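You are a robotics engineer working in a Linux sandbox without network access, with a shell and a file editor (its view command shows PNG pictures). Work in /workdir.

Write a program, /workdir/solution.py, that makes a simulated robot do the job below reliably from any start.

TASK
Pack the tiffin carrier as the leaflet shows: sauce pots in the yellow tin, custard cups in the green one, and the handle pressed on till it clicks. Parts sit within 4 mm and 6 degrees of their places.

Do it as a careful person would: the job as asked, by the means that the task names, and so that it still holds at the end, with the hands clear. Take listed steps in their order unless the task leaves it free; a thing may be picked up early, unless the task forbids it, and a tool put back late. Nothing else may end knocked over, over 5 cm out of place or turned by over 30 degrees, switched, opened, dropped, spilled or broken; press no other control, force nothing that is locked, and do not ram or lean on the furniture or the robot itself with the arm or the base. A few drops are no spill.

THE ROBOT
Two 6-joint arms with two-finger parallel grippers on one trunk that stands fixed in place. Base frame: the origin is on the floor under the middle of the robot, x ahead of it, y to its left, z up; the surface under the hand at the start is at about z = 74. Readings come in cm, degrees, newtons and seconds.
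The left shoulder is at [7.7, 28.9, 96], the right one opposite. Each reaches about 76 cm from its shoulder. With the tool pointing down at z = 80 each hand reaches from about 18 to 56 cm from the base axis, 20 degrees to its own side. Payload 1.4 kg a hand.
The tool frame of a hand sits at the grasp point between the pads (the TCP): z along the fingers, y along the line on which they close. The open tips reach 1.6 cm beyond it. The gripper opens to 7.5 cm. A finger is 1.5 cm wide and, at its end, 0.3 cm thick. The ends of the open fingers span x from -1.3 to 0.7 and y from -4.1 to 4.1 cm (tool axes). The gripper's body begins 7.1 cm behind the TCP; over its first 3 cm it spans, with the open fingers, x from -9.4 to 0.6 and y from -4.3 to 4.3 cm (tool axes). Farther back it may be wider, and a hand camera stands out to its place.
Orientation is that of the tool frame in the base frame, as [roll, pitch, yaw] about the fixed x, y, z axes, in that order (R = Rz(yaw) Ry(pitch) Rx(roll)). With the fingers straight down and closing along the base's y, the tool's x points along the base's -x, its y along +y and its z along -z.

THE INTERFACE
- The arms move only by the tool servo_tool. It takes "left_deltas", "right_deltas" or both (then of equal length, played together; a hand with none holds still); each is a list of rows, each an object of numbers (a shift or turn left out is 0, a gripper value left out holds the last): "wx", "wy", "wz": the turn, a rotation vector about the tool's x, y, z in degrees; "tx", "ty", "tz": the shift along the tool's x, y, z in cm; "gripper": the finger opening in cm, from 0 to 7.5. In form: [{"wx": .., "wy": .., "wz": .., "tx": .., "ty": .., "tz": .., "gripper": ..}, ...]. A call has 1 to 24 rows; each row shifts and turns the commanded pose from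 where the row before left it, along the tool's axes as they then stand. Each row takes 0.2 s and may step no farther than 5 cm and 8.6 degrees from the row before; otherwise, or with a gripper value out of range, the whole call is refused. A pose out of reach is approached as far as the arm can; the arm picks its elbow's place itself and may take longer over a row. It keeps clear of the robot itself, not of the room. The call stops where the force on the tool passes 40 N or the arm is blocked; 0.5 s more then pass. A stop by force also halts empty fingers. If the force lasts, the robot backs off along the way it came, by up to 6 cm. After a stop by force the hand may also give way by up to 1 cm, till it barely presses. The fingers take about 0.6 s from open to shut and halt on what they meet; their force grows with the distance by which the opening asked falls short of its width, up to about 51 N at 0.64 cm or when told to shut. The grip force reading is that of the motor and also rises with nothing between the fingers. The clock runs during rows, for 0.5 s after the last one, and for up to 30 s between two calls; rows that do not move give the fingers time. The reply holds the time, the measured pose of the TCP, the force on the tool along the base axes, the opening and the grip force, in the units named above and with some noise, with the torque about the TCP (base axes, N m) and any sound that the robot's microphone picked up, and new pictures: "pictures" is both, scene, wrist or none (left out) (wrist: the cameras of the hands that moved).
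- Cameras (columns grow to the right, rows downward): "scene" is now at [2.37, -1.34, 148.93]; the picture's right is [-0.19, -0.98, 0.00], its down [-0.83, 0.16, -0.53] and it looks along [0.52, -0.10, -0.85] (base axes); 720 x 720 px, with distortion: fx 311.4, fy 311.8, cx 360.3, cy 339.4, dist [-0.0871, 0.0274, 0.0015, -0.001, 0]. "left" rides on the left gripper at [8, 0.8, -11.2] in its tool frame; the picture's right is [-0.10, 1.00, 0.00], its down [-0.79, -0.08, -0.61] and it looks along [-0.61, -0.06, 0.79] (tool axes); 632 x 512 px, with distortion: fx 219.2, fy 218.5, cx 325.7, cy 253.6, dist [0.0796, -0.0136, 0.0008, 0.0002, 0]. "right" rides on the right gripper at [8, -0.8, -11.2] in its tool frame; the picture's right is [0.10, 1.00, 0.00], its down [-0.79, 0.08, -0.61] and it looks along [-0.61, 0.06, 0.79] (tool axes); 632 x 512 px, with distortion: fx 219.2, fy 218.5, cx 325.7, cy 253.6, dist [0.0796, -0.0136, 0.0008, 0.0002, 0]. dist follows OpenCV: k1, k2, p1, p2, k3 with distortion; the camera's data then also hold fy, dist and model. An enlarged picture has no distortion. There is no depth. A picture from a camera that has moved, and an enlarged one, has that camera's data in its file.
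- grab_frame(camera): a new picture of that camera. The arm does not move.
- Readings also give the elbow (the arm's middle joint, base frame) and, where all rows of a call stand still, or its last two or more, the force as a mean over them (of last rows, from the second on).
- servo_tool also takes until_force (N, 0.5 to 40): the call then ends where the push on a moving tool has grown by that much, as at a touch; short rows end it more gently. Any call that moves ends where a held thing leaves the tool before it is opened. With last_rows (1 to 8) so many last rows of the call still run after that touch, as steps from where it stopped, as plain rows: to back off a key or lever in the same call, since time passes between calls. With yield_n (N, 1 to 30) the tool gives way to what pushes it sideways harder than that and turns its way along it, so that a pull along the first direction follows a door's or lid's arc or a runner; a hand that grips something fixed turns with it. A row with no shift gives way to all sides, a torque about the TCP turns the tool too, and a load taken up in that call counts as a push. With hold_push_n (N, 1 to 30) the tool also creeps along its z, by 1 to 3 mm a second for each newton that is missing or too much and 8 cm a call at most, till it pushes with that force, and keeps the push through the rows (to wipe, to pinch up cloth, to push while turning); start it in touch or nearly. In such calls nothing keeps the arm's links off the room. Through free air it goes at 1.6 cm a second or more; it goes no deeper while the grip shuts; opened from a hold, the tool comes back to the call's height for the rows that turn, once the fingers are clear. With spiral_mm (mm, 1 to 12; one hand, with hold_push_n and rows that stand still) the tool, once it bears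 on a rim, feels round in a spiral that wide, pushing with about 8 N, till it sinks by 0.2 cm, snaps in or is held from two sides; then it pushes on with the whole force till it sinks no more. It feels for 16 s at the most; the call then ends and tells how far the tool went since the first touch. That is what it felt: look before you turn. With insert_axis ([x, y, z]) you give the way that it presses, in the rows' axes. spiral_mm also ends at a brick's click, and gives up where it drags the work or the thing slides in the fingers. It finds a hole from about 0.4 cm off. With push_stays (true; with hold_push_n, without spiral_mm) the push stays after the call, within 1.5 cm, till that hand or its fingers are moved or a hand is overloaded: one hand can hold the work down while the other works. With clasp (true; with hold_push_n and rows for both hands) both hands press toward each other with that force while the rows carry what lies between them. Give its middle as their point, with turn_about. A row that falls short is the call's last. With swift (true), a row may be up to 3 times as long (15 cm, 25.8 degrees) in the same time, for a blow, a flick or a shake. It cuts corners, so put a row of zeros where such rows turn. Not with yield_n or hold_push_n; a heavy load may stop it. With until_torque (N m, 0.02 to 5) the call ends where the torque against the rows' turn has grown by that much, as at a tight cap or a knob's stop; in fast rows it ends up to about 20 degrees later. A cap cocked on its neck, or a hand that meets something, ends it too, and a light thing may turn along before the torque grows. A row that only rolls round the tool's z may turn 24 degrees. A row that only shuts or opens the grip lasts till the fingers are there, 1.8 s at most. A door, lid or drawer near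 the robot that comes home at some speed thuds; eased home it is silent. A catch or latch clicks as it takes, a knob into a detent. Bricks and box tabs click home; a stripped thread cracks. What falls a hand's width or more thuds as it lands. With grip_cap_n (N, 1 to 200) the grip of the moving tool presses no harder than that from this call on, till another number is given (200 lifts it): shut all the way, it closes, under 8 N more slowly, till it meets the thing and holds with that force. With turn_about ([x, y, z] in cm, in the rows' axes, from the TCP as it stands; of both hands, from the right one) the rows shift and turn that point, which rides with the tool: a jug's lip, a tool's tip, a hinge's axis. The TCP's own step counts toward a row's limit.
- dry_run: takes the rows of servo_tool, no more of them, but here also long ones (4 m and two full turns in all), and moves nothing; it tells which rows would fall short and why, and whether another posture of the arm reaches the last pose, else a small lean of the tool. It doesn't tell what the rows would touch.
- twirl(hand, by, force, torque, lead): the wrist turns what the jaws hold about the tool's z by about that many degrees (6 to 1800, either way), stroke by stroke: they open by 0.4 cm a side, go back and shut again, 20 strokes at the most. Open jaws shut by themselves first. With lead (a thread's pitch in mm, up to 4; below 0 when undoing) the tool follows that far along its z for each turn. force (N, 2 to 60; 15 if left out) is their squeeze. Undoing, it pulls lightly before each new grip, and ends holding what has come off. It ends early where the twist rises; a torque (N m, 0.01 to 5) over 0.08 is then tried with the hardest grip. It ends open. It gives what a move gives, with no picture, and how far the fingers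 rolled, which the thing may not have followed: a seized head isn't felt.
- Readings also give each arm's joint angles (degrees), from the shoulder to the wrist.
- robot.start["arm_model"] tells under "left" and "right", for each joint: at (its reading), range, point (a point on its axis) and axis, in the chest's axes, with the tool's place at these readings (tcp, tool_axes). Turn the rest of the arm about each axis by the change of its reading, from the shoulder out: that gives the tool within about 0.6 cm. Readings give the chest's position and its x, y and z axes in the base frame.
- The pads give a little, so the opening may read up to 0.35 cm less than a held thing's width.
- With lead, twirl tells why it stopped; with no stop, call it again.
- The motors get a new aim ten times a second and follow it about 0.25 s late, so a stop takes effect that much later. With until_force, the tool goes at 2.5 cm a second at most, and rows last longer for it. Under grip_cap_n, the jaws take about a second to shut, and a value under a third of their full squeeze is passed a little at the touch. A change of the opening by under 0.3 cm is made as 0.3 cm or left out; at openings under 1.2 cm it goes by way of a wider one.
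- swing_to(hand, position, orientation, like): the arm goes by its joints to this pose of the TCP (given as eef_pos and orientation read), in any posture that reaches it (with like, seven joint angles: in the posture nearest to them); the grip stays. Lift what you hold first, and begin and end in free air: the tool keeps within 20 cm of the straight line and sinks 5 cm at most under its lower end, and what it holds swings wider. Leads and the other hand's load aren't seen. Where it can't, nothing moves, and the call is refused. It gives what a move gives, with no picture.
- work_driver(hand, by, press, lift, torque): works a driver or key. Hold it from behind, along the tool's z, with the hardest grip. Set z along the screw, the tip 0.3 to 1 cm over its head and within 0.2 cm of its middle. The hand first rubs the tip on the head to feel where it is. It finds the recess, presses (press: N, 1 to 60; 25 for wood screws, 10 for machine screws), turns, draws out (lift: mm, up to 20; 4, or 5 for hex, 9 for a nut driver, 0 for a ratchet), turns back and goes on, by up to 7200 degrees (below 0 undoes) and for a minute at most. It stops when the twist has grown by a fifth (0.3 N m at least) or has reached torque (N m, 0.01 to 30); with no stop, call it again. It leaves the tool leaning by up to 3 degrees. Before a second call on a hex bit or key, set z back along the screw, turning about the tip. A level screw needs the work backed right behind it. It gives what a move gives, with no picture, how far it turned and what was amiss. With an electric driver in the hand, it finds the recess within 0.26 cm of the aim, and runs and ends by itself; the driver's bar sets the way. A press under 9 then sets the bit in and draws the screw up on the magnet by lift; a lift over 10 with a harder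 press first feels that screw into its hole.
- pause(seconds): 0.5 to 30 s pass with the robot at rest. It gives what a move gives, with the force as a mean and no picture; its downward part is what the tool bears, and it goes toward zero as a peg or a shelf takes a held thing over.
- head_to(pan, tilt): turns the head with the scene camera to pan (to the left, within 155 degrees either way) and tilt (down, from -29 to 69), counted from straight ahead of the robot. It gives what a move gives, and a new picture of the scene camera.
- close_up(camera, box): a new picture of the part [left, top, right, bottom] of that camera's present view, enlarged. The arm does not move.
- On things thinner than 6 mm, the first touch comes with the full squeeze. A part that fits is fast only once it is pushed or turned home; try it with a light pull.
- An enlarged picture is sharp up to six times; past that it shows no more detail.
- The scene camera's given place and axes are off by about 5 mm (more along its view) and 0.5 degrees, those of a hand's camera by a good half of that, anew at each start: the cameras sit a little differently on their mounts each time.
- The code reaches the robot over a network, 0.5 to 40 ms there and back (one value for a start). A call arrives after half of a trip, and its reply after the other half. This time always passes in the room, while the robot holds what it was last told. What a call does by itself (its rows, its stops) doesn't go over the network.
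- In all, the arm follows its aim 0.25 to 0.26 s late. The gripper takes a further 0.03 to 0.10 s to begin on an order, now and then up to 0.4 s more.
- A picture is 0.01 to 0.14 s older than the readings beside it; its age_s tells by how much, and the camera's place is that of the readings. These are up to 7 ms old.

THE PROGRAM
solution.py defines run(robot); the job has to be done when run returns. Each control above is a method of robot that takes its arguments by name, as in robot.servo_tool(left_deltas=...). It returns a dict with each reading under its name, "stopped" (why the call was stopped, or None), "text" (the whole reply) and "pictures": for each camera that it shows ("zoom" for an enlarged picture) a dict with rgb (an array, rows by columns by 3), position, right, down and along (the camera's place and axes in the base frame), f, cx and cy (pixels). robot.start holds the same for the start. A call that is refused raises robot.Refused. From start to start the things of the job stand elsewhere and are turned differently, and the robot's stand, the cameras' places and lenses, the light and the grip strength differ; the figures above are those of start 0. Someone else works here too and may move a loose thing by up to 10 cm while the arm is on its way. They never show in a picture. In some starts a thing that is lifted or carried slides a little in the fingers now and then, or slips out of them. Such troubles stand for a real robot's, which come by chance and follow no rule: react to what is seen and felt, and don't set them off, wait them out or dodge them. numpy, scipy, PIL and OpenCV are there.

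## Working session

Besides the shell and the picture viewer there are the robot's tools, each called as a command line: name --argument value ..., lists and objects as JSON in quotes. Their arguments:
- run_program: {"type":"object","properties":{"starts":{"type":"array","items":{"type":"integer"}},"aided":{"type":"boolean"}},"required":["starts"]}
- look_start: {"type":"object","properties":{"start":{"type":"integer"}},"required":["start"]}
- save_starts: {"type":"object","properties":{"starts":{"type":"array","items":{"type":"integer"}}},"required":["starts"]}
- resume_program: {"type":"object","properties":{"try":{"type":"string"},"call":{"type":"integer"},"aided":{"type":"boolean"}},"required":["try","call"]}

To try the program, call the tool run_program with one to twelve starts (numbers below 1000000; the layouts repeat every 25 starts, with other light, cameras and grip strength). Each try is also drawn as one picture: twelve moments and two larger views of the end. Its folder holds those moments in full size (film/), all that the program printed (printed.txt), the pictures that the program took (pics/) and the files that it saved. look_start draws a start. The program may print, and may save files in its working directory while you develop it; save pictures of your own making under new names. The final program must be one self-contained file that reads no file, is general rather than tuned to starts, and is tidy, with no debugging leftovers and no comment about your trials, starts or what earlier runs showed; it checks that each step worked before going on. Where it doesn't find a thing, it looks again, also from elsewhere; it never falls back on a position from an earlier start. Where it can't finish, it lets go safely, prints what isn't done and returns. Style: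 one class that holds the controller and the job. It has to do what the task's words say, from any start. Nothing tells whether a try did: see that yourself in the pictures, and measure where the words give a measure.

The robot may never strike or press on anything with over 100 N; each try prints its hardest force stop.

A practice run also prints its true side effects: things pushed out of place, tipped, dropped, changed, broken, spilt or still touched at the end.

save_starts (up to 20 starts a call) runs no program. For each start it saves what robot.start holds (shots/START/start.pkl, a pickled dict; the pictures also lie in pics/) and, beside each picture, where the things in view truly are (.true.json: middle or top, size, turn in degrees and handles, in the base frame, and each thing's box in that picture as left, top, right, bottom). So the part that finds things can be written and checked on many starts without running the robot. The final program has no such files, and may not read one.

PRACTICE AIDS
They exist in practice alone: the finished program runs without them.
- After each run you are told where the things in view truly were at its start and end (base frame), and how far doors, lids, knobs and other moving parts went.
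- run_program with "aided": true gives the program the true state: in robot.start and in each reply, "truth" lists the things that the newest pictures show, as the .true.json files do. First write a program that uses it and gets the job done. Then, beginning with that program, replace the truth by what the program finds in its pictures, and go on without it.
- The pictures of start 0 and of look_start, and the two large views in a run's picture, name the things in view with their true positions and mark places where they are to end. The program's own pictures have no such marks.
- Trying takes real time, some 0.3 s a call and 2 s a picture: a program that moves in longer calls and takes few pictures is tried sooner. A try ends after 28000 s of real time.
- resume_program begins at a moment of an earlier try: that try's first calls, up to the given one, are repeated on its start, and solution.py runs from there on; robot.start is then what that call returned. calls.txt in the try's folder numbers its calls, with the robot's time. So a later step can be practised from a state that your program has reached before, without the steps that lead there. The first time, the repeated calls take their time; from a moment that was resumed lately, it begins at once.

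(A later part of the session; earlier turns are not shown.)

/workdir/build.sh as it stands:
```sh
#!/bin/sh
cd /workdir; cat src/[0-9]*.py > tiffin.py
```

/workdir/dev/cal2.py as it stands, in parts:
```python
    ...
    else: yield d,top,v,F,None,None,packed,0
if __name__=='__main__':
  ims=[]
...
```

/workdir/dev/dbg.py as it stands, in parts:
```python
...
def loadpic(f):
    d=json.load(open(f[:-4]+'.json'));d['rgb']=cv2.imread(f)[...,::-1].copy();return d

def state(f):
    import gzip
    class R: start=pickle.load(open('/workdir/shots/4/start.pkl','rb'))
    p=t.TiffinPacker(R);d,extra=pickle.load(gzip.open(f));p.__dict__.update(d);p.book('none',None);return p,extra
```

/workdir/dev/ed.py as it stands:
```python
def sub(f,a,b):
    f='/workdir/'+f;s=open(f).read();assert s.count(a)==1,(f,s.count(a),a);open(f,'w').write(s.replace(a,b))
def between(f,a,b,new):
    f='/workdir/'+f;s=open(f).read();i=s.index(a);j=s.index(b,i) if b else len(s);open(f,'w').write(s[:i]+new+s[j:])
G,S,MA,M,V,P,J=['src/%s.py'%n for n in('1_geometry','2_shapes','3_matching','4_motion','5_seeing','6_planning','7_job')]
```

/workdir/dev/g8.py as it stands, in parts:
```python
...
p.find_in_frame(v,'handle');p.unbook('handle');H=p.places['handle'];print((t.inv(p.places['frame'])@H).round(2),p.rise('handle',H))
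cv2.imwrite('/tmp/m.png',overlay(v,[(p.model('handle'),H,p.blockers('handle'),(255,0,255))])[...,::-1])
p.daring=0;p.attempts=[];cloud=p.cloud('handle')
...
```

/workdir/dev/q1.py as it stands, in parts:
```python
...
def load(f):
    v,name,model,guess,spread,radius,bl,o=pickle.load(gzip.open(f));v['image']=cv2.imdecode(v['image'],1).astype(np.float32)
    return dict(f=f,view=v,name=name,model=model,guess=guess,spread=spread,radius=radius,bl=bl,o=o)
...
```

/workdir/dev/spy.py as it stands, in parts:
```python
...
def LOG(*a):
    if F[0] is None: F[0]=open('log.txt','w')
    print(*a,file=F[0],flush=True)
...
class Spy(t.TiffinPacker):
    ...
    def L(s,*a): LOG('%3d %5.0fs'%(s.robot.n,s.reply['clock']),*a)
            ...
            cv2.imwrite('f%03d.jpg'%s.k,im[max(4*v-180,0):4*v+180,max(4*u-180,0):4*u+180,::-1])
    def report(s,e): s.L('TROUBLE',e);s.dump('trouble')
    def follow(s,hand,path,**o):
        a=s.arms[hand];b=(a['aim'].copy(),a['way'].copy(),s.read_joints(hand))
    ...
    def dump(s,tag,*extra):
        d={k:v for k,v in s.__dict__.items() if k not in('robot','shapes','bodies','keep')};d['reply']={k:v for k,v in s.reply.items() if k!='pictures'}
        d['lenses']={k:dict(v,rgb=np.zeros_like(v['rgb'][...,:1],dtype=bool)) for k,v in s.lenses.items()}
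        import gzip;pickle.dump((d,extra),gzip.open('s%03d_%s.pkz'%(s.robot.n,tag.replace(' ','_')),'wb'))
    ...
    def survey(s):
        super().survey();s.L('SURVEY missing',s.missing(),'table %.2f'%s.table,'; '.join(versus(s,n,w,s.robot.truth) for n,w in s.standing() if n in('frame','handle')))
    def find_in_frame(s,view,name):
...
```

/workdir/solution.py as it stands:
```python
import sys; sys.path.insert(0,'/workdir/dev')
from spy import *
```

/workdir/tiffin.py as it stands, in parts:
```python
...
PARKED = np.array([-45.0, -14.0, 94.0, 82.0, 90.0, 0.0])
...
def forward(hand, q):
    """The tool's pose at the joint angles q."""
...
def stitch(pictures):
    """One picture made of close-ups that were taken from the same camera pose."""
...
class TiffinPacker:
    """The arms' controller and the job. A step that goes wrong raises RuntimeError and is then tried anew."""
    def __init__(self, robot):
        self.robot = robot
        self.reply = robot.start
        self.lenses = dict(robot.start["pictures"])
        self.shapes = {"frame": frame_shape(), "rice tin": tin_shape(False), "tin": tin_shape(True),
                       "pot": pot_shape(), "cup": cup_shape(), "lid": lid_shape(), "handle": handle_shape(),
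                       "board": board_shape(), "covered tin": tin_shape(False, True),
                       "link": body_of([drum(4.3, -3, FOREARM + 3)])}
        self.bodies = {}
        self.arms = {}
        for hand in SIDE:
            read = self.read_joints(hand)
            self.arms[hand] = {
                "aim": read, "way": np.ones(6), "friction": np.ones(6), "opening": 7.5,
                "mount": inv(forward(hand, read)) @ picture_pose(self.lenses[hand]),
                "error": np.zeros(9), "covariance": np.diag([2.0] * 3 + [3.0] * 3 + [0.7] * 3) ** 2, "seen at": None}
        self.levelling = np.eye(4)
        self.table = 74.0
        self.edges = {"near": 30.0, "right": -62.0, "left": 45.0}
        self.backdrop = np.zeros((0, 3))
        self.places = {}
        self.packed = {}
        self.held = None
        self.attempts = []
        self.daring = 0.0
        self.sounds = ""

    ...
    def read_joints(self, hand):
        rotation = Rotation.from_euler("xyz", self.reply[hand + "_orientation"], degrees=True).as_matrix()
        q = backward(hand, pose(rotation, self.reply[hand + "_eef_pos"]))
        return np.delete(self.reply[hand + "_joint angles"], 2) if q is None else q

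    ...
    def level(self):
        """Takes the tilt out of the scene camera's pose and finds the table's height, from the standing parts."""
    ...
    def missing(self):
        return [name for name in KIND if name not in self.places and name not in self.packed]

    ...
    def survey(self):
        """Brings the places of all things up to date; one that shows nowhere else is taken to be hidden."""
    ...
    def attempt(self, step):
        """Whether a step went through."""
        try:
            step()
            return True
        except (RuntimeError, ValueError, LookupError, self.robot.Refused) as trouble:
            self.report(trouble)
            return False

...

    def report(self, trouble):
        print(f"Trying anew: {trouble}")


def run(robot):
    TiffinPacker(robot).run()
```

```bash
cd /workdir; ./ctx 043_start107 115 150 | cut -c1-200 | grep -v "scene handle"; echo; ./ctx 043_start107 372 420 | cut -c1-200 | grep -v "scene handle"; python3 dev/st2.py 042 043 | tail -5
```

```text
115 134s SURVEY missing [] table 74.06 handle [-0.2 -0.1 0.4] 0; frame [-0.1 -0.4 0.1] -0
116 134s fit#62 scene frame q0.66 d [0.22 0.11 0. 0.02 0.01 0.17] [-0. -0.4 0.1] -0
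116 134s fit#63 scene blue tin q0.92 d [-0.01 -0.07 0. -0.02 0.04 0.01] [-0.1 -0.3 0.3] -0
116 134s PACKED blue tin [0.06 -0.04 0.79] lean 0.0 true [([0.14, 0.03, 3.3], 0)]
116 134s fit#64 scene frame q0.80 d [0. -0. 0. 0.02 0.01 -0. ] [-0. -0.4 0.1] -0
116 134s PLAN yellow tin left grasp [-0. -0.5 3.2] lean 25 relay [37.8 10. 74.1] yaw 90 cost 0.8 0.6s
119 143s travel left [57.7 31.7 84.4] rest [-0. -0. -0.4 0.2 0.3 -0. ] q [-1. 54. 56. 55. 107. 55.]
120 143s fit#65 hand yellow tin q0.89 d [-0.13 -0.04 -0.2 0.24 0.39 -0.09] 
123 146s settle 3 from [0.35 0.63 -2.4 0.39 0.64 -0.14] to [0.05 -0.02 0.2 -0.56 0.24 -0.29]
124 146s fit#66 hand yellow tin q0.86 d [-0.06 0.34 -0.01 -0.03 0.05 0.39] 
125 148s straight rest [0.3 -0.01 -0.02 -0.54 -0.4 0.2 ] open 2.38 grip 0.1
126 148s fit#67 hand yellow tin q0.83 d [0.04 0.01 0.02 -0.11 0.02 -0.1 ] 
127 150s settle 1 from [0.42 0.12 -0.35 -0.59 -0.41 0.15] to [-0.13 -0.02 0.05 -0.41 0.23 0.02]
129 153s straight rest [0.53 0.07 1.2 0.33 -1.32 0.02] open 0.24 grip 60.6
130 153s fit#68 hand yellow tin q0.86 d [0.09 -0.02 -0.05 0.02 -0.02 -0.06] 
131 156s TROUBLE the left arm was stopped: stopped in row 9 (left hand): the held thing left the tool; the commanded pose is now the measure
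133 162s travel left [20.8 45.1 107.6] rest [0. -0.3 -0. 0.1 -0.6 -0.8] q [-45. -13. 93. 82. 91. 0.]
136 162s SURVEY missing [] table 74.06 handle [-0.3 -0.1 0.4] 0; frame [-0. -0.4 0.1] -0
137 162s fit#72 scene frame q0.63 d [-0.02 -0.01 0. 0.02 0.01 -0.04] [-0. -0.4 0.1] -0
137 162s fit#73 scene blue tin q0.92 d [-0.01 -0.07 0. -0.02 0.02 0.01] [-0.1 -0.3 0.3] -0
137 162s PACKED blue tin [0.06 -0.05 0.79] lean 0.0 true [([0.14, 0.03, 3.3], 0)]
137 162s fit#74 scene frame q0.79 d [0. -0. 0. 0.02 0.01 0.01] [-0. -0.4 0.1] -0
137 162s PLAN yellow tin left grasp [-0. -0.4 3.2] lean 16 relay [37.8 10. 74.1] yaw 0 cost 0.2 0.4s
140 171s travel left [55.7 27. 84.2] rest [0.2 -0.1 -0.3 0. -0.3 -0.5] q [2. 54. 56. 60. 99. 49.]
141 171s fit#75 hand yellow tin q0.95 d [-0.02 -0.31 -0.03 -0.08 0. -0.35] 
142 172s settle 1 from [0.55 0.05 -2.29 -0.06 -0.25 -0.78] to [-0.04 -0.16 0.01 -0.08 0.11 0.08]
143 172s fit#76 hand yellow tin q0.90 d [-0.01 0.19 -0.01 -0.05 0. 0.15] 
144 175s straight rest [0.08 0.33 0.03 -0.06 -0.2 0.38] open 2.31 grip 0.0
145 175s fit#77 hand yellow tin q0.81 d [0.02 0.1 -0.01 -0.05 -0.02 0.1 ] 
146 176s settle 1 from [0.17 0.5 -0.35 -0.08 -0.21 0.47] to [-0.09 -0.07 -0.06 -0.01 -0.15 -0. ]
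148 179s straight rest [0.36 0.01 0.99 0.04 -0.98 0.04] open 0.24 grip 60.0
149 179s fit#78 hand yellow tin q0.86 d [0.01 0. 0.01 -0.02 0.07 -0.08] 

374 463s travel right [34.6 -10.4 83. ] rest [-0.2 -0.7 0. 0.1 0.6 -0.1] q [38. 16. 123. 19. 103. 35.]
375 463s fit#196 hand green tin q0.93 d [-0.13 0.02 -0.2 0.03 -0.04 -0.24] 
376 464s settle 1 from [-0.33 -0.66 -2.16 0.16 0.66 -0.26] to [0. 0.2 0.12 0.62 0.32 -0.44]
377 464s fit#197 hand green tin q0.89 d [0.14 -0.14 -0.01 0.16 -0.14 -0.21] 
378 466s straight rest [0.01 0.02 -0.05 -0.23 -0.07 0.13] open 2.28 grip 0.0
379 466s fit#198 hand green tin q0.85 d [-0.02 -0.03 -0.05 0.15 0.03 -0.08] 
380 467s settle 1 from [-0.02 -0.01 -0.49 -0.18 -0.01 0.07] to [-0.08 0.01 0.06 -0.27 -0.01 0.13]
382 470s straight rest [0.26 0.17 0.27 0.55 -0.89 0.05] open 0.24 grip 59.7
383 470s fit#199 hand green tin q0.90 d [-0.03 -0.01 0.01 0.16 0.09 -0.07] 
 TEXT heard: thud
384 473s TROUBLE the right arm was stopped: stopped in row 9 (right hand): the held thing left the tool; the commanded pose is now the measu
385 478s travel right [21.3 -45.6 107.5] rest [-0.1 0.1 0.1 -0.4 -0.7 0.1] q [-45. -13. 94. 82. 90. 0.]
388 478s SURVEY missing [] table 74.06 handle [-0.4 -0. 0.5] 0; frame [-0. -0.4 0.1] -0
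389 478s fit#203 scene frame q0.80 d [-0.01 -0.01 -0. -0.02 -0.01 0.1 ] [-0.1 -0.4 0.1] -0
389 478s fit#204 scene first pot q0.93 d [-0.02 0.08 -0. 0.23 0.84 0. ] [-0.1 -0.3 0.1]
389 478s PACKED first pot [-2.71 0.02 5.99] lean 0.9 true [([2.75, -0.04, 7.4], 0), ([-2.61, 0.07, 7.4], 0)]
389 478s fit#205 scene frame q0.81 d [-0. 0. -0. -0.01 -0.01 -0.01] [-0.1 -0.4 0.1] -0
389 478s fit#206 scene second pot q0.77 d [-0.05 -0.08 -0. -1.48 -2.52 0.01] [-0.1 -0.3 0.1]
389 478s PACKED second pot [2.71 -0.09 5.99] lean 2.9 true [([2.75, -0.04, 7.4], 0), ([-2.61, 0.07, 7.4], 0)]
389 478s fit#207 scene frame q0.81 d [-0. 0. -0. -0.02 -0.01 0.01] [-0. -0.4 0.1] -0
389 478s PLAN green tin right grasp [-0. -0.5 3.2] lean 25 direct [47. -8.3 83.8] yaw -56 cost 0.3 0.3s
392 487s travel right [33.4 -10. 83. ] rest [0.1 -0.3 -0.2 -0.7 0.1 0.5] q [40. 13. 126. 19. 103. 39.]
393 487s fit#208 hand green tin q0.91 d [-0.09 0.14 0.03 -0.1 -0.01 0.21] 
394 488s settle 1 from [0.03 -0.14 -2.22 -0.65 0.13 0.74] to [0.02 0.21 0.06 0.27 -0.15 -0.04]
395 488s fit#209 hand green tin q0.89 d [0.12 -0.13 0.04 -0.06 -0.14 -0.24] 
396 490s straight rest [-0.21 -0.11 -0.09 0.04 0.15 -0.05] open 2.31 grip 0.2
397 490s fit#210 hand green tin q0.84 d [-0.02 -0.04 -0.06 -0.03 0.03 -0.18] 
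398 491s settle 1 from [-0.23 -0.15 -0.54 0. 0.21 -0.15] to [0. 0.13 -0.09 0.27 -0.38 0.27]
400 495s straight rest [0.26 0.19 0.38 0.62 -0.9 0.28] open 0.24 grip 60.3
401 495s fit#211 hand green tin q0.88 d [0. -0.14 0.05 -0.13 0.03 -0.2 ] 
 TEXT heard: thud
402 498s TROUBLE the right arm was stopped: stopped in row 8 (right hand): the held thing left the tool; the commanded pose is now the measu
403 503s travel right [21.3 -45.5 107.5] rest [-0.1 -0. 0.1 -0.3 -0.5 0.3] q [-45. -13. 94. 82. 90. 1.]
406 503s SURVEY missing [] table 74.06 handle [-0.4 -0. 0.5] 0; frame [-0. -0.4 0.1] -0
407 503s fit#215 scene frame q0.80 d [-0.01 -0.01 -0. -0.02 -0.01 0.08] [-0.1 -0.4 0.1] -0
407 503s fit#216 scene first pot q0.93 d [-0.02 0.08 -0. 0.22 0.84 0. ] [-0.1 -0.3 0.1]
407 503s PACKED first pot [-2.71 0.02 5.99] lean 0.9 true [([2.75, -0.04, 7.4], 0), ([-2.61, 0.07, 7.4], 0)]
407 503s fit#217 scene frame q0.82 d [-0. 0. -0. -0.02 -0.01 -0.01] [-0.1 -0.4 0.1] -0
407 503s fit#218 scene second pot q0.77 d [-0.05 -0.08 -0. -1.43 -2.51 0.01] [-0.1 -0.3 0.1]
407 503s PACKED second pot [2.71 -0.09 5.99] lean 2.9 true [([2.75, -0.04, 7.4], 0), ([-2.61, 0.07, 7.4], 0)]
407 503s fit#219 scene frame q0.81 d [-0. 0. -0. -0.02 -0.01 0. ] [-0. -0.4 0.1] -0
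407 503s PLAN green tin right grasp [-0. -0.6 3.2] lean 35 direct [47. -8.3 83.8] yaw -56 cost 0.9 0.5s
410 512s travel right [33.6 -12.2 82.9] rest [-0.2 -0.1 -0.1 -0.1 -0.2 0.5] q [33. 5. 142. -3. 91. 5.]
411 512s fit#220 hand green tin q0.87 d [-0.05 0.19 0.03 0.07 -0.05 0.31] 
412 513s settle 1 from [-0.21 0.09 -2.02 0.04 -0.21 0.78] to [0.16 0.18 0.03 0.28 -0.01 -0.19]
413 513s fit#221 hand green tin q0.86 d [-0.03 0.05 -0.01 0.05 0.04 0.17] 
414 515s straight rest [0.03 -0.07 0.12 0.07 -0.19 0.1 ] open 2.31 grip 0.1
415 515s fit#222 hand green tin q0.84 d [-0.04 -0.02 -0.04 0.05 0.13 -0.06] 
416 516s settle 1 from [-0. -0.09 -0.32 0.08 -0.08 0.07] to [0.01 -0.02 -0.17 0.42 -0.03 -0.21]
418 519s straight rest [0.29 0.24 0.28 0.51 -0.75 0.06] open 0.24 grip 60.1
419 519s fit#223 hand green tin q0.77 d [-0. 0.02 0. 0.14 -0.28 0.35] 
420 524s travel right [46.6 -8.6 95.8] rest [0.2 0.2 -0.3 -0.1 -0.3 -0. ] q [27. 19. 91. 35. 84. -4.]
tin 48 meas-true mean [-0.01  0.03] sd [0.05 0.05] | true mean [ 0.06 -0.07] sd [0.07 0.07] | meas mean [ 0.05 -0.04] sd [0.05 0.06]
pot 32 meas-true mean [-0.05  0.03] sd [0.08 0.08] | true mean [ 0.05 -0.08] sd [0.14 0.13] | meas mean [ 0.   -0.05] sd [0.09 0.09]
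cup 32 meas-true mean [0.01 0.01] sd [0.06 0.05] | true mean [ 0.03 -0.04] sd [0.11 0.09] | meas mean [ 0.04 -0.03] sd [0.07 0.08]
lid 16 meas-true mean [0.03 0.01] sd [0.05 0.04] | true mean [ 0.04 -0.02] sd [0.1  0.12] | meas mean [ 0.08 -0.01] sd [0.09 0.1 ]
handle 16 meas-true mean [-0.01  0.01] sd [0.03 0.02] | true mean [0. 0.] sd [0. 0.] | meas mean [-0.01  0.01] sd [0.03 0.02]
```

```bash
cd /workdir; cat > /tmp/e1.py <<'E'
import sys;sys.path.insert(0,'/workdir/dev')
from ed import *
sub(M,'''{"near": 30.0, "right": -62.0, "left": 45.0}''','''{"near": -math.inf, "right": -math.inf, "left": math.inf}''')
sub(J,'''        except (RuntimeError, ValueError, LookupError, self.robot.Refused) as trouble:
            self.report(trouble)
''','''        except (RuntimeError, ValueError, LookupError, cv2.error, self.robot.Refused) as trouble:
            print(f"Trouble: {trouble}")
''')
sub(J,'''

    def report(self, trouble):
        print(f"Trying anew: {trouble}")
''','''
''')
sub('dev/spy.py','''    def report(s,e): s.L('TROUBLE',e);s.dump('trouble')
''','''    def attempt(s,step):
        def logged():
            try: step()
            except Exception as e:
                s.L('TROUBLE',e);s.dump('trouble')
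                if type(e) is not RuntimeError: LOG(traceback.format_exc())
                raise
        import io,contextlib
        with contextlib.redirect_stdout(io.StringIO()): return super().attempt(logged)
''')
E
python3 /tmp/e1.py; ./build.sh; awk 'length>120' tiffin.py; tail -32 tiffin.py; python3 -c "import tiffin"; python3 - <<'E'
import ast,re
src=open('/workdir/tiffin.py').read();tree=ast.parse(src)
names=[n.name for n in ast.walk(tree) if isinstance(n,ast.FunctionDef)]+[t.id for n in tree.body if isinstance(n,ast.Assign) for tt in n.targets for t in ast.walk(tt) if isinstance(t,ast.Name)]
print([n for n in names if len(re.findall(r'\b%s\b'%n,src))<2])
E
cp tiffin.py solution.py; head -c 300 solution.py
```

```text
        goals = [] if self.packed or self.at_frame(name, self.places[name]) else self.frame_goals()
        if goals:
            self.carry("frame", goals[:1])
        elif KIND[name] in HOLDER and tipped(self.places[name]):
            self.carry(name, self.righting_goals(name))
        else:
            self.carry(name, [self.places["frame"] @ slot for slot in self.slots(name)])

    def attempt(self, step):
        """Whether a step went through."""
        try:
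            step()
            return True
        except (RuntimeError, ValueError, LookupError, cv2.error, self.robot.Refused) as trouble:
            print(f"Trouble: {trouble}")
            return False

    def run(self):
        troubles, ready = [], self.attempt(self.prepare) or self.attempt(self.prepare)
        if ready:
            self.attempt(self.explore)
        for _ in range(70 if ready else 0):
            if not self.undone() or troubles.count(self.undone()[0]) > 10:
                break
            if not self.attempt(self.advance):
                troubles += self.undone()[:1]
        self.attempt(self.clear_hands)
        print("Not done: " + ", ".join(self.undone()) if self.undone() else "The tiffin carrier is packed.")


def run(robot):
    TiffinPacker(robot).run()
['__init__']
"""Packs the tiffin carrier in the leaflet's order and presses its handle on.

Lengths are in cm and angles in degrees. A pose is a 4 x 4 matrix. A part's own frame lies in the middle
of its underside, with z up and x along the line of the rods. The world is what the scene camera sees;
the hands' er
```

run_program --starts '[13,14,15,16,17,18]'

```text
start 13: the program ran to its end; ended at 858 s after 634 calls; force stops 0; side effects: none; picture: runs/044_start13/film.png
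truly, at the start (base frame, cm): carrier frame middle [32.7, -0.3, 82.8], turned 123.0 degrees; blue tin middle [29.9, 27.1, 76.5], turned -80.0 degrees; yellow tin middle [48.9, 27.5, 76.5], turned -115.0 degrees; green tin middle [33.2, -21.7, 76.5], turned -66.0 degrees; sauce pot middle [46.2, 46.8, 75.4], turned 32.0 degrees; sauce pot middle [30.7, 43.0, 75.4], turned -62.0 degrees; custard cup middle [52.1, -41.9, 75.3], turned 14.0 degrees; custard cup middle [62.7, -35.3, 75.3], turned -17.0 degrees; cream lid middle [51.1, -3.4, 75.6], turned -34.0 degrees; carrier handle middle [42.7, -40.7, 74.9], turned 46.0 degrees; peg board middle [52.0, -26.0, 75.1], turned -90.0 degrees
truly, at the end (base frame, cm): carrier frame middle [36.8, 0.5, 82.8], turned 135.0 degrees; blue tin middle [36.8, 0.6, 77.3], turned -44.0 degrees; yellow tin middle [36.9, 0.5, 81.8], turned -44.0 degrees; green tin middle [37.0, 0.5, 86.3], turned -44.0 degrees; sauce pot middle [38.9, -1.4, 81.4], turned 107.0 degrees; sauce pot middle [35.2, 2.3, 81.4], turned -138.0 degrees; custard cup middle [34.9, 2.4, 85.8], turned -90.0 degrees; custard cup middle [38.9, -1.5, 85.8], turned -11.0 degrees; cream lid middle [37.1, 0.5, 89.7], turned -19.0 degrees; carrier handle middle [36.8, 0.5, 93.2], turned 135.0 degrees
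Trouble: the right arm was stopped: stopped in row 10 (right hand): the held thing left the tool; the commanded pose is now the measured one
Trouble: the right arm was stopped: stopped in row 7 (right hand): the held thing left the tool; the commanded pose is now the measured one
Trouble: no grasp brings the handle to its place
The tiffin carrier is packed.

start 14: the program ran to its end; ended at 955 s after 728 calls; force stops 0; side effects: none; picture: runs/044_start14/film.png
truly, at the start (base frame, cm): carrier frame middle [56.0, -6.5, 82.8], turned -104.0 degrees; blue tin middle [39.9, 0.9, 76.5], turned -86.0 degrees; yellow tin middle [26.9, 23.6, 76.5], turned -18.0 degrees; green tin middle [33.6, -24.5, 76.5], turned 128.0 degrees; sauce pot middle [42.3, 31.5, 75.4], turned -61.0 degrees; sauce pot middle [48.1, 17.5, 75.4], turned -118.0 degrees; custard cup middle [60.2, -25.7, 75.3], turned -4.0 degrees; custard cup middle [28.5, -41.8, 75.3], turned -153.0 degrees; cream lid middle [49.9, -35.4, 75.6], turned -91.0 degrees; carrier handle middle [39.6, -57.8, 74.9], turned 89.0 degrees; peg board middle [52.0, -46.0, 75.1], turned -90.0 degrees
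truly, at the end (base frame, cm): carrier frame middle [47.0, -15.0, 82.8], turned -69.0 degrees; blue tin middle [47.0, -15.1, 77.3], turned -69.0 degrees; yellow tin middle [47.0, -15.2, 81.8], turned -69.0 degrees; green tin middle [47.0, -15.1, 86.3], turned 111.0 degrees; sauce pot middle [48.0, -17.7, 81.4], turned -52.0 degrees; sauce pot middle [46.1, -12.8, 81.4], turned 84.0 degrees; custard cup middle [47.9, -17.6, 85.8], turned 62.0 degrees; cream lid middle [47.1, -15.1, 89.7], turned -74.0 degrees; carrier handle middle [47.0, -15.0, 93.2], turned 111.0 degrees
Trouble: the right arm was stopped: stopped in row 7 (right hand): the held thing left the tool; the commanded pose is now the measured one
Trouble: the right arm was stopped: stopped in row 8 (right hand): the held thing left the tool; the commanded pose is now the measured one
Trouble: the right arm was stopped: stopped in row 8 (right hand): the held thing left the tool; the commanded pose is now the measured one
The tiffin carrier is packed.

start 15: the program ran to its end; ended at 700 s after 603 calls; force stops 0; side effects: none; picture: runs/044_start15/film.png
truly, at the start (base frame, cm): carrier frame middle [35.0, -2.5, 82.8], turned 85.0 degrees; blue tin middle [39.2, 20.2, 76.5], turned -96.0 degrees; yellow tin middle [61.5, 39.0, 76.5], turned -114.0 degrees; green tin middle [38.0, -21.4, 76.5], turned 163.0 degrees; sauce pot middle [57.9, 15.5, 75.4], turned -118.0 degrees; sauce pot middle [59.0, 4.6, 75.4], turned 123.0 degrees; custard cup middle [53.7, -51.3, 75.4], turned -67.0 degrees; custard cup middle [31.7, -38.2, 75.3], turned -105.0 degrees; cream lid middle [55.2, -21.9, 75.6], turned -12.0 degrees; carrier handle middle [58.4, -42.7, 74.9], turned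 -144.0 degrees; peg board middle [50.1, -38.5, 75.1], turned -64.0 degrees
truly, at the end (base frame, cm): carrier frame middle [37.5, -1.6, 82.8], turned 131.0 degrees; blue tin middle [37.5, -1.5, 77.3], turned -49.0 degrees; yellow tin middle [37.5, -1.6, 81.8], turned -49.0 degrees; green tin middle [37.5, -1.6, 86.3], turned 131.0 degrees; sauce pot middle [35.8, 0.4, 81.4], turned 89.0 degrees; cream lid middle [37.7, -1.7, 89.7], turned 14.0 degrees; carrier handle middle [37.5, -1.6, 93.2], turned 131.0 degrees; peg board middle [50.1, -38.5, 75.1], turned -64.0 degrees
Trouble: no grasp brings the handle to its place
The tiffin carrier is packed.

start 16: the program ran to its end; ended at 709 s after 582 calls; force stops 0; side effects: none; picture: runs/044_start16/film.png
truly, at the start (base frame, cm): carrier frame middle [37.1, -17.1, 82.8], turned 8.0 degrees; blue tin middle [41.9, 9.2, 76.5], turned -90.0 degrees; yellow tin middle [57.5, 7.3, 76.5], turned -86.0 degrees; green tin middle [38.5, -34.2, 76.5], turned -98.0 degrees; sauce pot middle [34.3, 23.5, 75.4], turned 154.0 degrees; sauce pot middle [46.6, 25.2, 75.4], turned 32.0 degrees; custard cup middle [35.6, -52.6, 75.3], turned -128.0 degrees; custard cup middle [47.2, -62.5, 75.3], turned 142.0 degrees; cream lid middle [57.5, -22.0, 75.6], turned -111.0 degrees; carrier handle middle [54.8, -46.2, 74.9], turned -62.0 degrees; peg board middle [64.0, -42.4, 75.1], turned -97.0 degrees; copper cooler middle [37.0, 75.6, 79.1], turned -90.0 degrees
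truly, at the end (base frame, cm): carrier frame middle [44.0, -14.0, 82.8], turned -65.0 degrees; blue tin middle [44.2, -14.0, 77.3], turned -65.0 degrees; yellow tin middle [44.1, -14.0, 81.8], turned -65.0 degrees; green tin middle [44.0, -14.0, 86.3], turned -66.0 degrees; sauce pot middle [42.9, -11.6, 81.4], turned -46.0 degrees; sauce pot middle [45.3, -16.5, 81.4], turned -4.0 degrees; cream lid middle [44.1, -14.1, 89.7], turned -102.0 degrees; carrier handle middle [44.0, -14.0, 93.2], turned 114.0 degrees
Trouble: the right arm was stopped: row 1 (row 1: the arm can't take that pose from this posture; short by 0.0 cm and 3.0 degrees)
The tiffin carrier is packed.

start 17: the program ran to its end; ended at 725 s after 571 calls; force stops 0; side effects: none; picture: runs/044_start17/film.png
truly, at the start (base frame, cm): carrier frame middle [48.0, -10.0, 82.8], turned -90.0 degrees; blue tin middle [37.2, 10.1, 76.5], turned -130.0 degrees; yellow tin middle [56.2, 8.3, 76.5], turned 176.0 degrees; green tin middle [37.9, -29.9, 76.5], turned 119.0 degrees; sauce pot middle [47.5, 26.4, 75.4], turned 100.0 degrees; sauce pot middle [62.0, 25.2, 75.4], turned -110.0 degrees; custard cup middle [43.9, -59.7, 75.3], turned 144.0 degrees; custard cup middle [44.9, -51.8, 75.3], turned -151.0 degrees; cream lid middle [54.5, -28.4, 75.6], turned 88.0 degrees; carrier handle middle [62.6, -53.9, 75.6], turned -80.0 degrees; peg board middle [62.3, -44.4, 75.1], turned -117.0 degrees
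truly, at the end (base frame, cm): carrier frame middle [44.3, -10.9, 82.8], turned -64.0 degrees; blue tin middle [44.4, -11.0, 77.3], turned -64.0 degrees; yellow tin middle [44.4, -10.9, 81.8], turned -65.0 degrees; green tin middle [44.3, -10.9, 86.3], turned 115.0 degrees; sauce pot middle [43.3, -8.4, 81.4], turned 81.0 degrees; cream lid middle [44.3, -11.0, 89.7], turned 113.0 degrees; carrier handle middle [44.3, -10.9, 93.2], turned 116.0 degrees
Trouble: the first cup is not where it was
Trouble: no grasp brings the handle to its place
Trouble: no grasp brings the handle to its place
The tiffin carrier is packed.

start 18: the program ran to its end; ended at 98 s after 131 calls; force stops 0; side effects: none; picture: runs/044_start18/film.png
truly, at the start (base frame, cm): carrier frame middle [38.9, -1.1, 82.8], turned -33.0 degrees; blue tin middle [58.0, -1.5, 76.5], turned -86.0 degrees; yellow tin middle [62.5, 15.0, 76.5], turned -171.0 degrees; green tin middle [40.0, -20.1, 76.5], turned -25.0 degrees; sauce pot middle [42.3, 32.5, 75.4], turned -20.0 degrees; sauce pot middle [53.0, 39.9, 75.4], turned -8.0 degrees; custard cup middle [34.9, -36.2, 75.3], turned 43.0 degrees; custard cup middle [37.6, -55.8, 75.3], turned -116.0 degrees; cream lid middle [60.9, -22.6, 75.6], turned -130.0 degrees; carrier handle middle [57.1, -45.5, 75.6], turned 54.0 degrees; peg board middle [59.5, -39.1, 75.1], turned -115.0 degrees
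truly, at the end (base frame, cm): carrier frame middle [38.9, -1.1, 82.8], turned -33.0 degrees; blue tin middle [38.9, -1.0, 77.3], turned -33.0 degrees; yellow tin middle [62.5, 15.0, 76.5], turned -171.0 degrees; green tin middle [40.0, -20.1, 76.5], turned -25.0 degrees; sauce pot middle [42.3, 32.5, 75.4], turned -20.0 degrees; sauce pot middle [53.0, 39.9, 75.4], turned -8.0 degrees; custard cup middle [34.9, -36.2, 75.3], turned 43.0 degrees; custard cup middle [37.6, -55.8, 75.3], turned -116.0 degrees; cream lid middle [60.9, -22.6, 75.6], turned -130.0 degrees; carrier handle middle [57.1, -45.5, 75.6], turned 54.0 degrees
Trouble: no grasp brings the yellow tin to its place
Trouble: no grasp brings the yellow tin to its place
Trouble: no grasp brings the yellow tin to its place
Trouble: no grasp brings the yellow tin to its place
Trouble: no grasp brings the yellow tin to its place
Trouble: no grasp brings the yellow tin to its place
Trouble: no grasp brings the yellow tin to its place
Trouble: no grasp brings the yellow tin to its place
Trouble: no grasp brings the yellow tin to its place
Trouble: no grasp brings the yellow tin to its place
Trouble: no grasp brings the yellow tin to its place
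Not done: yellow tin, first pot, second pot, green tin, first cup, second cup, lid, handle
```

View /workdir/runs/044_start18/film.png

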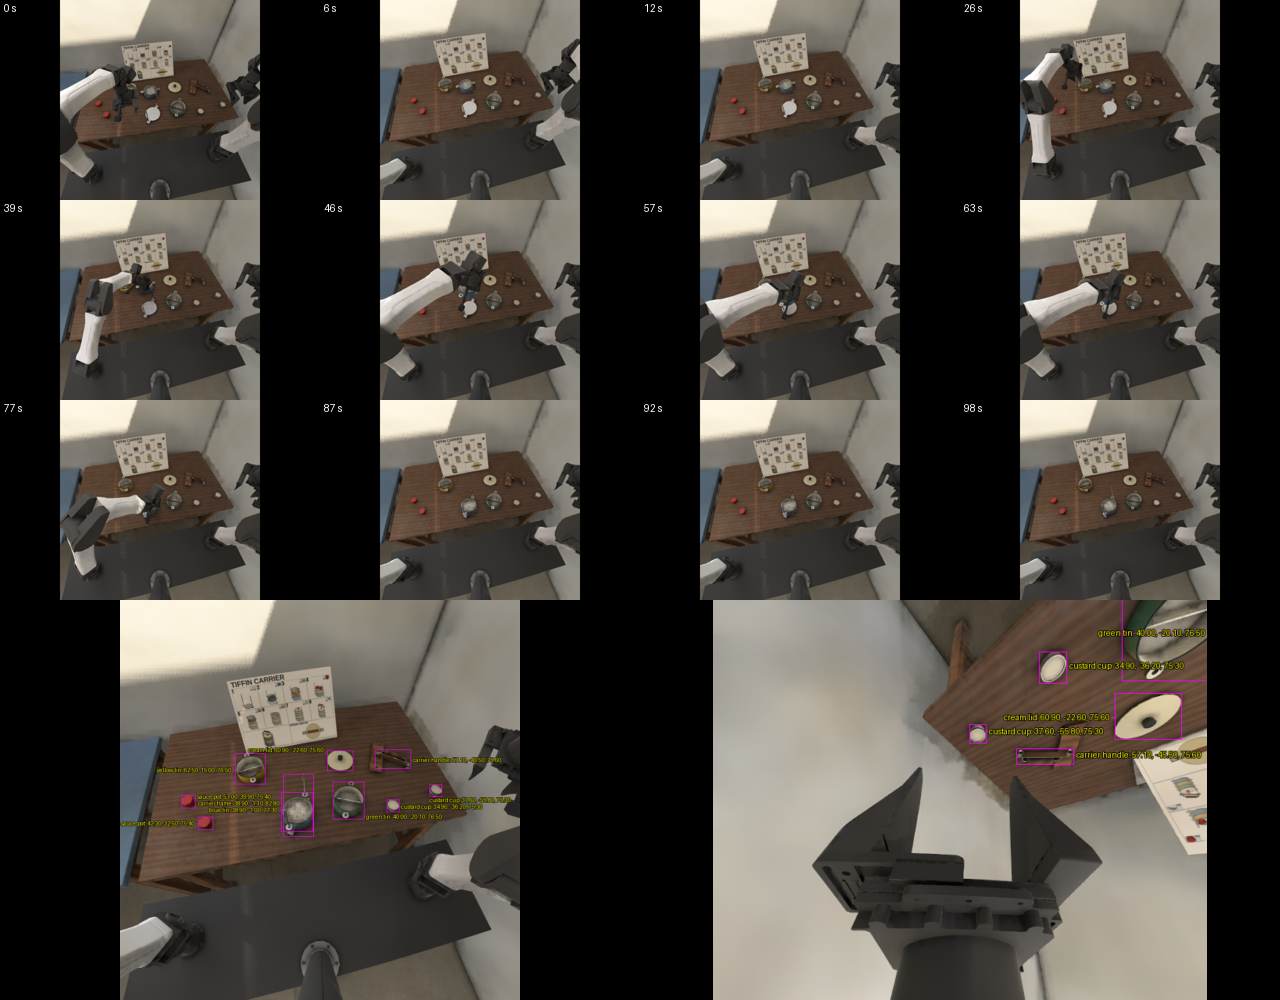

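```bash
cd /workdir; cat > /tmp/tab.py <<'E'
import sys;sys.path.insert(0,'/workdir/dev')
from dbg import *
import glob
ims=[]
for d in sys.argv[1:]:
    zs=sorted(glob.glob(d+'/pics/*_zoom.png'))[:2]
    im=t.stitch([loadpic(z) for z in zs])['rgb'];im=cv2.resize(im,(960,500),interpolation=cv2.INTER_AREA)
    cv2.putText(im,d[-7:],(10,30),0,1,(255,255,0),2);ims.append(im)
if len(ims)%2: ims.append(0*ims[0])
cv2.imwrite('/tmp/m.png',np.vstack([np.hstack(ims[i:i+2]) for i in range(0,len(ims),2)])[...,::-1])
E
python3 /tmp/tab.py runs/044_start1[3-8]
```

```text
(no output)
```

View /tmp/m.png

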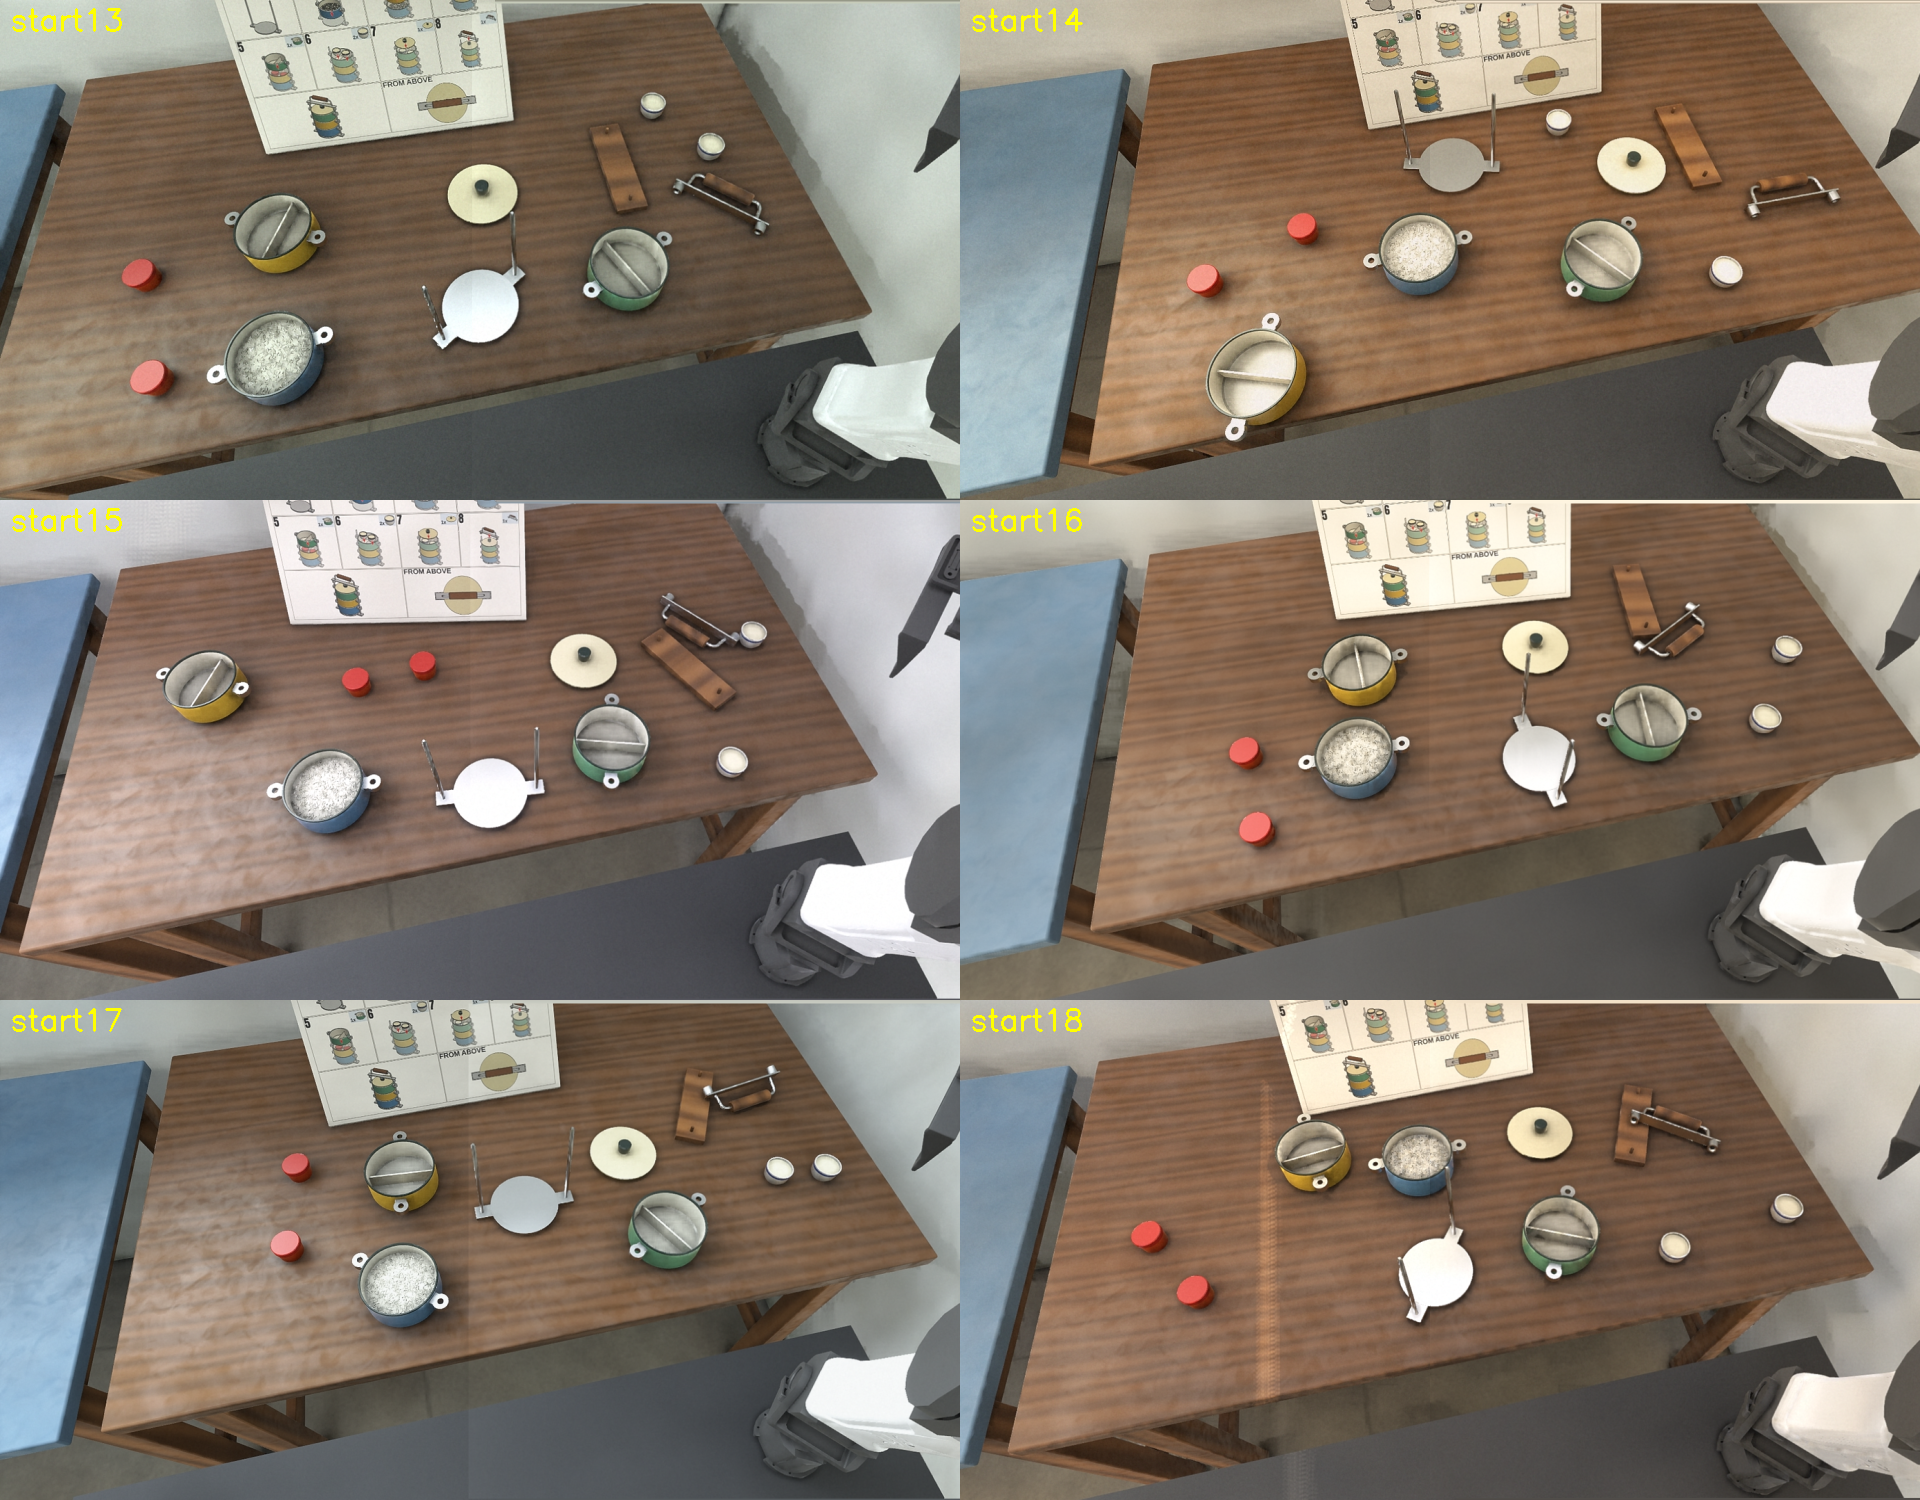

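```bash
cd /workdir; ls dev runs/044_start18; cat runs/044_start18/printed.txt | head -5; head -c 600 shots/4/pics/000_scene.true.json; ls runs/044_start18/*.txt runs/044_start18/*.json 2>/dev/null; head -12 runs/044_start18/calls.txt
```

```text
dev:
__pycache__
base.py
bundle.py
c1.py
c2.py
c3.py
c4.py
cal1.py
cal2.py
cal3.py
cal4.py
d1.py
d3.py
dbg.py
ed.py
g1.py
g2.py
g3.py
g4.py
g5.py
g6.py
g7.py
g8.py
h1.py
h2.py
id1.py
id2.py
k1.py
k2.py
k3.py
k4.py
kin0.py
l1.py
m1.py
m2.py
n1.py
q1.py
q2.py
q3.py
q4.py
resume.py
rubtest.py
s1.py
spy.py
st2.py
t1.py
t2.py
t3.py
t4.py
t5.py
tiptest.py
v1.py
v2.py
v3.py
vis.py
w1.py
w2.py
wrapper.py

runs/044_start18:
calls.txt
film
film.png
pics
printed.txt
solution.py
Trouble: no grasp brings the yellow tin to its place
Trouble: no grasp brings the yellow tin to its place
Trouble: no grasp brings the yellow tin to its place
Trouble: no grasp brings the yellow tin to its place
Trouble: no grasp brings the yellow tin to its place
{"time_s": 0.0, "things": [{"name": "carrier frame", "centre": [46.9, -10.3, 82.8], "size": [15.8, 10.8, 17.7], "yaw": -89.0, "tilt": 0, "foot_top_z": [74.0, 91.7], "box": [286, 245, 371, 334]}, {"name": "blue tin", "centre": [37.0, 9.6, 76.5], "size": [15.6, 11.0, 5.0], "yaw": 168.0, "tilt": 0, "foot_top_z": [74.0, 79.0], "box": [208, 334, 275, 417]}, {"name": "yellow tin", "centre": [31.2, -10.1, 76.5], "size": [15.6, 11.0, 5.0], "yaw": 78.0, "tilt": 0, "foot_top_z": [74.0, 79.0], "box": [311, 341, 399, 407]}, {"name": "green tin", "centre": [39.0, -29.0, 76.5], "size": [15.6, 11.0, 5.0], "yruns/044_start18/calls.txt
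runs/044_start18/printed.txt
1 1.1 s head_to
2 6.5 s servo_tool
3 9.4 s servo_tool
4 9.4 s close_up
5 9.5 s close_up
6 11.9 s close_up
7 12.0 s close_up
8 12.1 s close_up
9 12.2 s close_up
10 13.2 s close_up
11 13.8 s close_up
12 13.9 s close_up
```

```bash
cd /workdir; mkdir -p lay; cat > dev/replay.py <<'E'
"""Rebuilds the planner's first state of an unaided run from its pictures."""
from dbg import *
import glob,gzip
from scipy.spatial.transform import Rotation
def replay(d):
    zs=sorted(glob.glob(d+'/pics/*_zoom.png'))
    class R:
        Refused=KeyError
        start=pickle.load(open('/workdir/shots/4/start.pkl','rb'))
        def close_up(s,camera,box): return {'pictures':{'zoom':loadpic(zs.pop(0))}}
    p=t.TiffinPacker(R());p.reply=dict(p.reply)
    for h in t.SIDE:
        T=t.forward(h,t.PARKED);p.reply[h+'_eef_pos']=T[:3,3];p.reply[h+'_orientation']=Rotation.from_matrix(T[:3,:3]).as_euler('xyz',degrees=True);p.arms[h]['aim']=t.PARKED.copy()
    p.lenses['scene']=loadpic(d+'/pics/001_scene.png')
    p.survey();p.level();p.places,p.backdrop={},np.zeros((0,3));p.survey()
    return p
def keep(p,k):
    pickle.dump({n:getattr(p,n) for n in('places','backdrop','edges','table')},open('/workdir/lay/%02d.pkl'%k,'wb'))
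    print(k,p.missing(),'table %.2f'%p.table,{a:round(float(b)) for a,b in p.edges.items()},'leaflet',p.backdrop[:,:2].min(0).round(),p.backdrop[:,1].max().round(),flush=True)
if __name__=='__main__':
    for d in sys.argv[1:]:
        ss=sorted(glob.glob(d+'/s0*.pkz'))
        keep(state(ss[0])[0] if ss else replay(d),int(d.split('start')[1])%25)
E
cd dev; python3 replay.py ../runs/044_start1[3-8] ../runs/043_start{100,101,102,104,105,107,111,87} ../runs/042_start{103,106,9} ../runs/041_start{83,85}
```

```text
13 [] table 74.58 {'near': 21, 'right': -56, 'left': 62} leaflet [ 65. -14.] 34.0
14 [] table 74.54 {'near': 21, 'right': -75, 'left': 44} leaflet [ 67. -41.] 7.0
15 [] table 73.64 {'near': 26, 'right': -59, 'left': 59} leaflet [ 67. -17.] 28.0
16 [] table 74.41 {'near': 26, 'right': -74, 'left': 45} leaflet [ 68. -35.] 12.0
17 [] table 73.87 {'near': 26, 'right': -70, 'left': 49} leaflet [ 72. -23.] 22.0
18 [] table 74.63 {'near': 25, 'right': -65, 'left': 54} leaflet [ 73. -26.] 19.0
0 [] table 74.23 {'near': 25, 'right': -70, 'left': 49} leaflet [ 71. -33.] 12.0
1 [] table 73.94 {'near': 21, 'right': -65, 'left': 54} leaflet [ 64. -29.] 19.0
2 [] table 73.73 {'near': 21, 'right': -70, 'left': 48} leaflet [ 64. -37.] 10.0
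4 [] table 74.12 {'near': 25, 'right': -69, 'left': 49} leaflet [ 71. -35.] 10.0
5 [] table 74.16 {'near': 26, 'right': -65, 'left': 53} leaflet [ 69. -19.] 27.0
7 [] table 74.06 {'near': 26, 'right': -65, 'left': 54} leaflet [ 63. -30.] 17.0
11 [] table 73.70 {'near': 21, 'right': -60, 'left': 59} leaflet [ 69. -20.] 26.0
12 [] table 73.38 {'near': 26, 'right': -60, 'left': 59} leaflet [ 72. -33.] 12.0
3 [] table 73.59 {'near': 26, 'right': -75, 'left': 44} leaflet [ 73. -29.] 17.0
6 [] table 73.62 {'near': 26, 'right': -75, 'left': 44} leaflet [ 74. -39.] 5.0
9 [] table 73.49 {'near': 21, 'right': -75, 'left': 44} leaflet [ 67. -43.] 4.0Traceback (most recent call last):
  File "/workdir/dev/replay.py", line 23, in <module>
    keep(state(ss[0])[0] if ss else replay(d),int(d.split('start')[1])%25)
    ~~~~^^^^^^^^^^^^^^^^^^^^^^^^^^^^^^^^^^^^^^^^^^^^^^^^^^^^^^^^^^^^^^^^^^
  File "/workdir/dev/replay.py", line 19, in keep
    print(k,p.missing(),'table %.2f'%p.table,{a:round(float(b)) for a,b in p.edges.items()},'leaflet',p.backdrop[:,:2].min(0).round(),p.backdrop[:,1].max().round(),flush=True)
                                                ~~~~~^^^^^^^^^^
OverflowError: cannot convert float infinity to integer
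```

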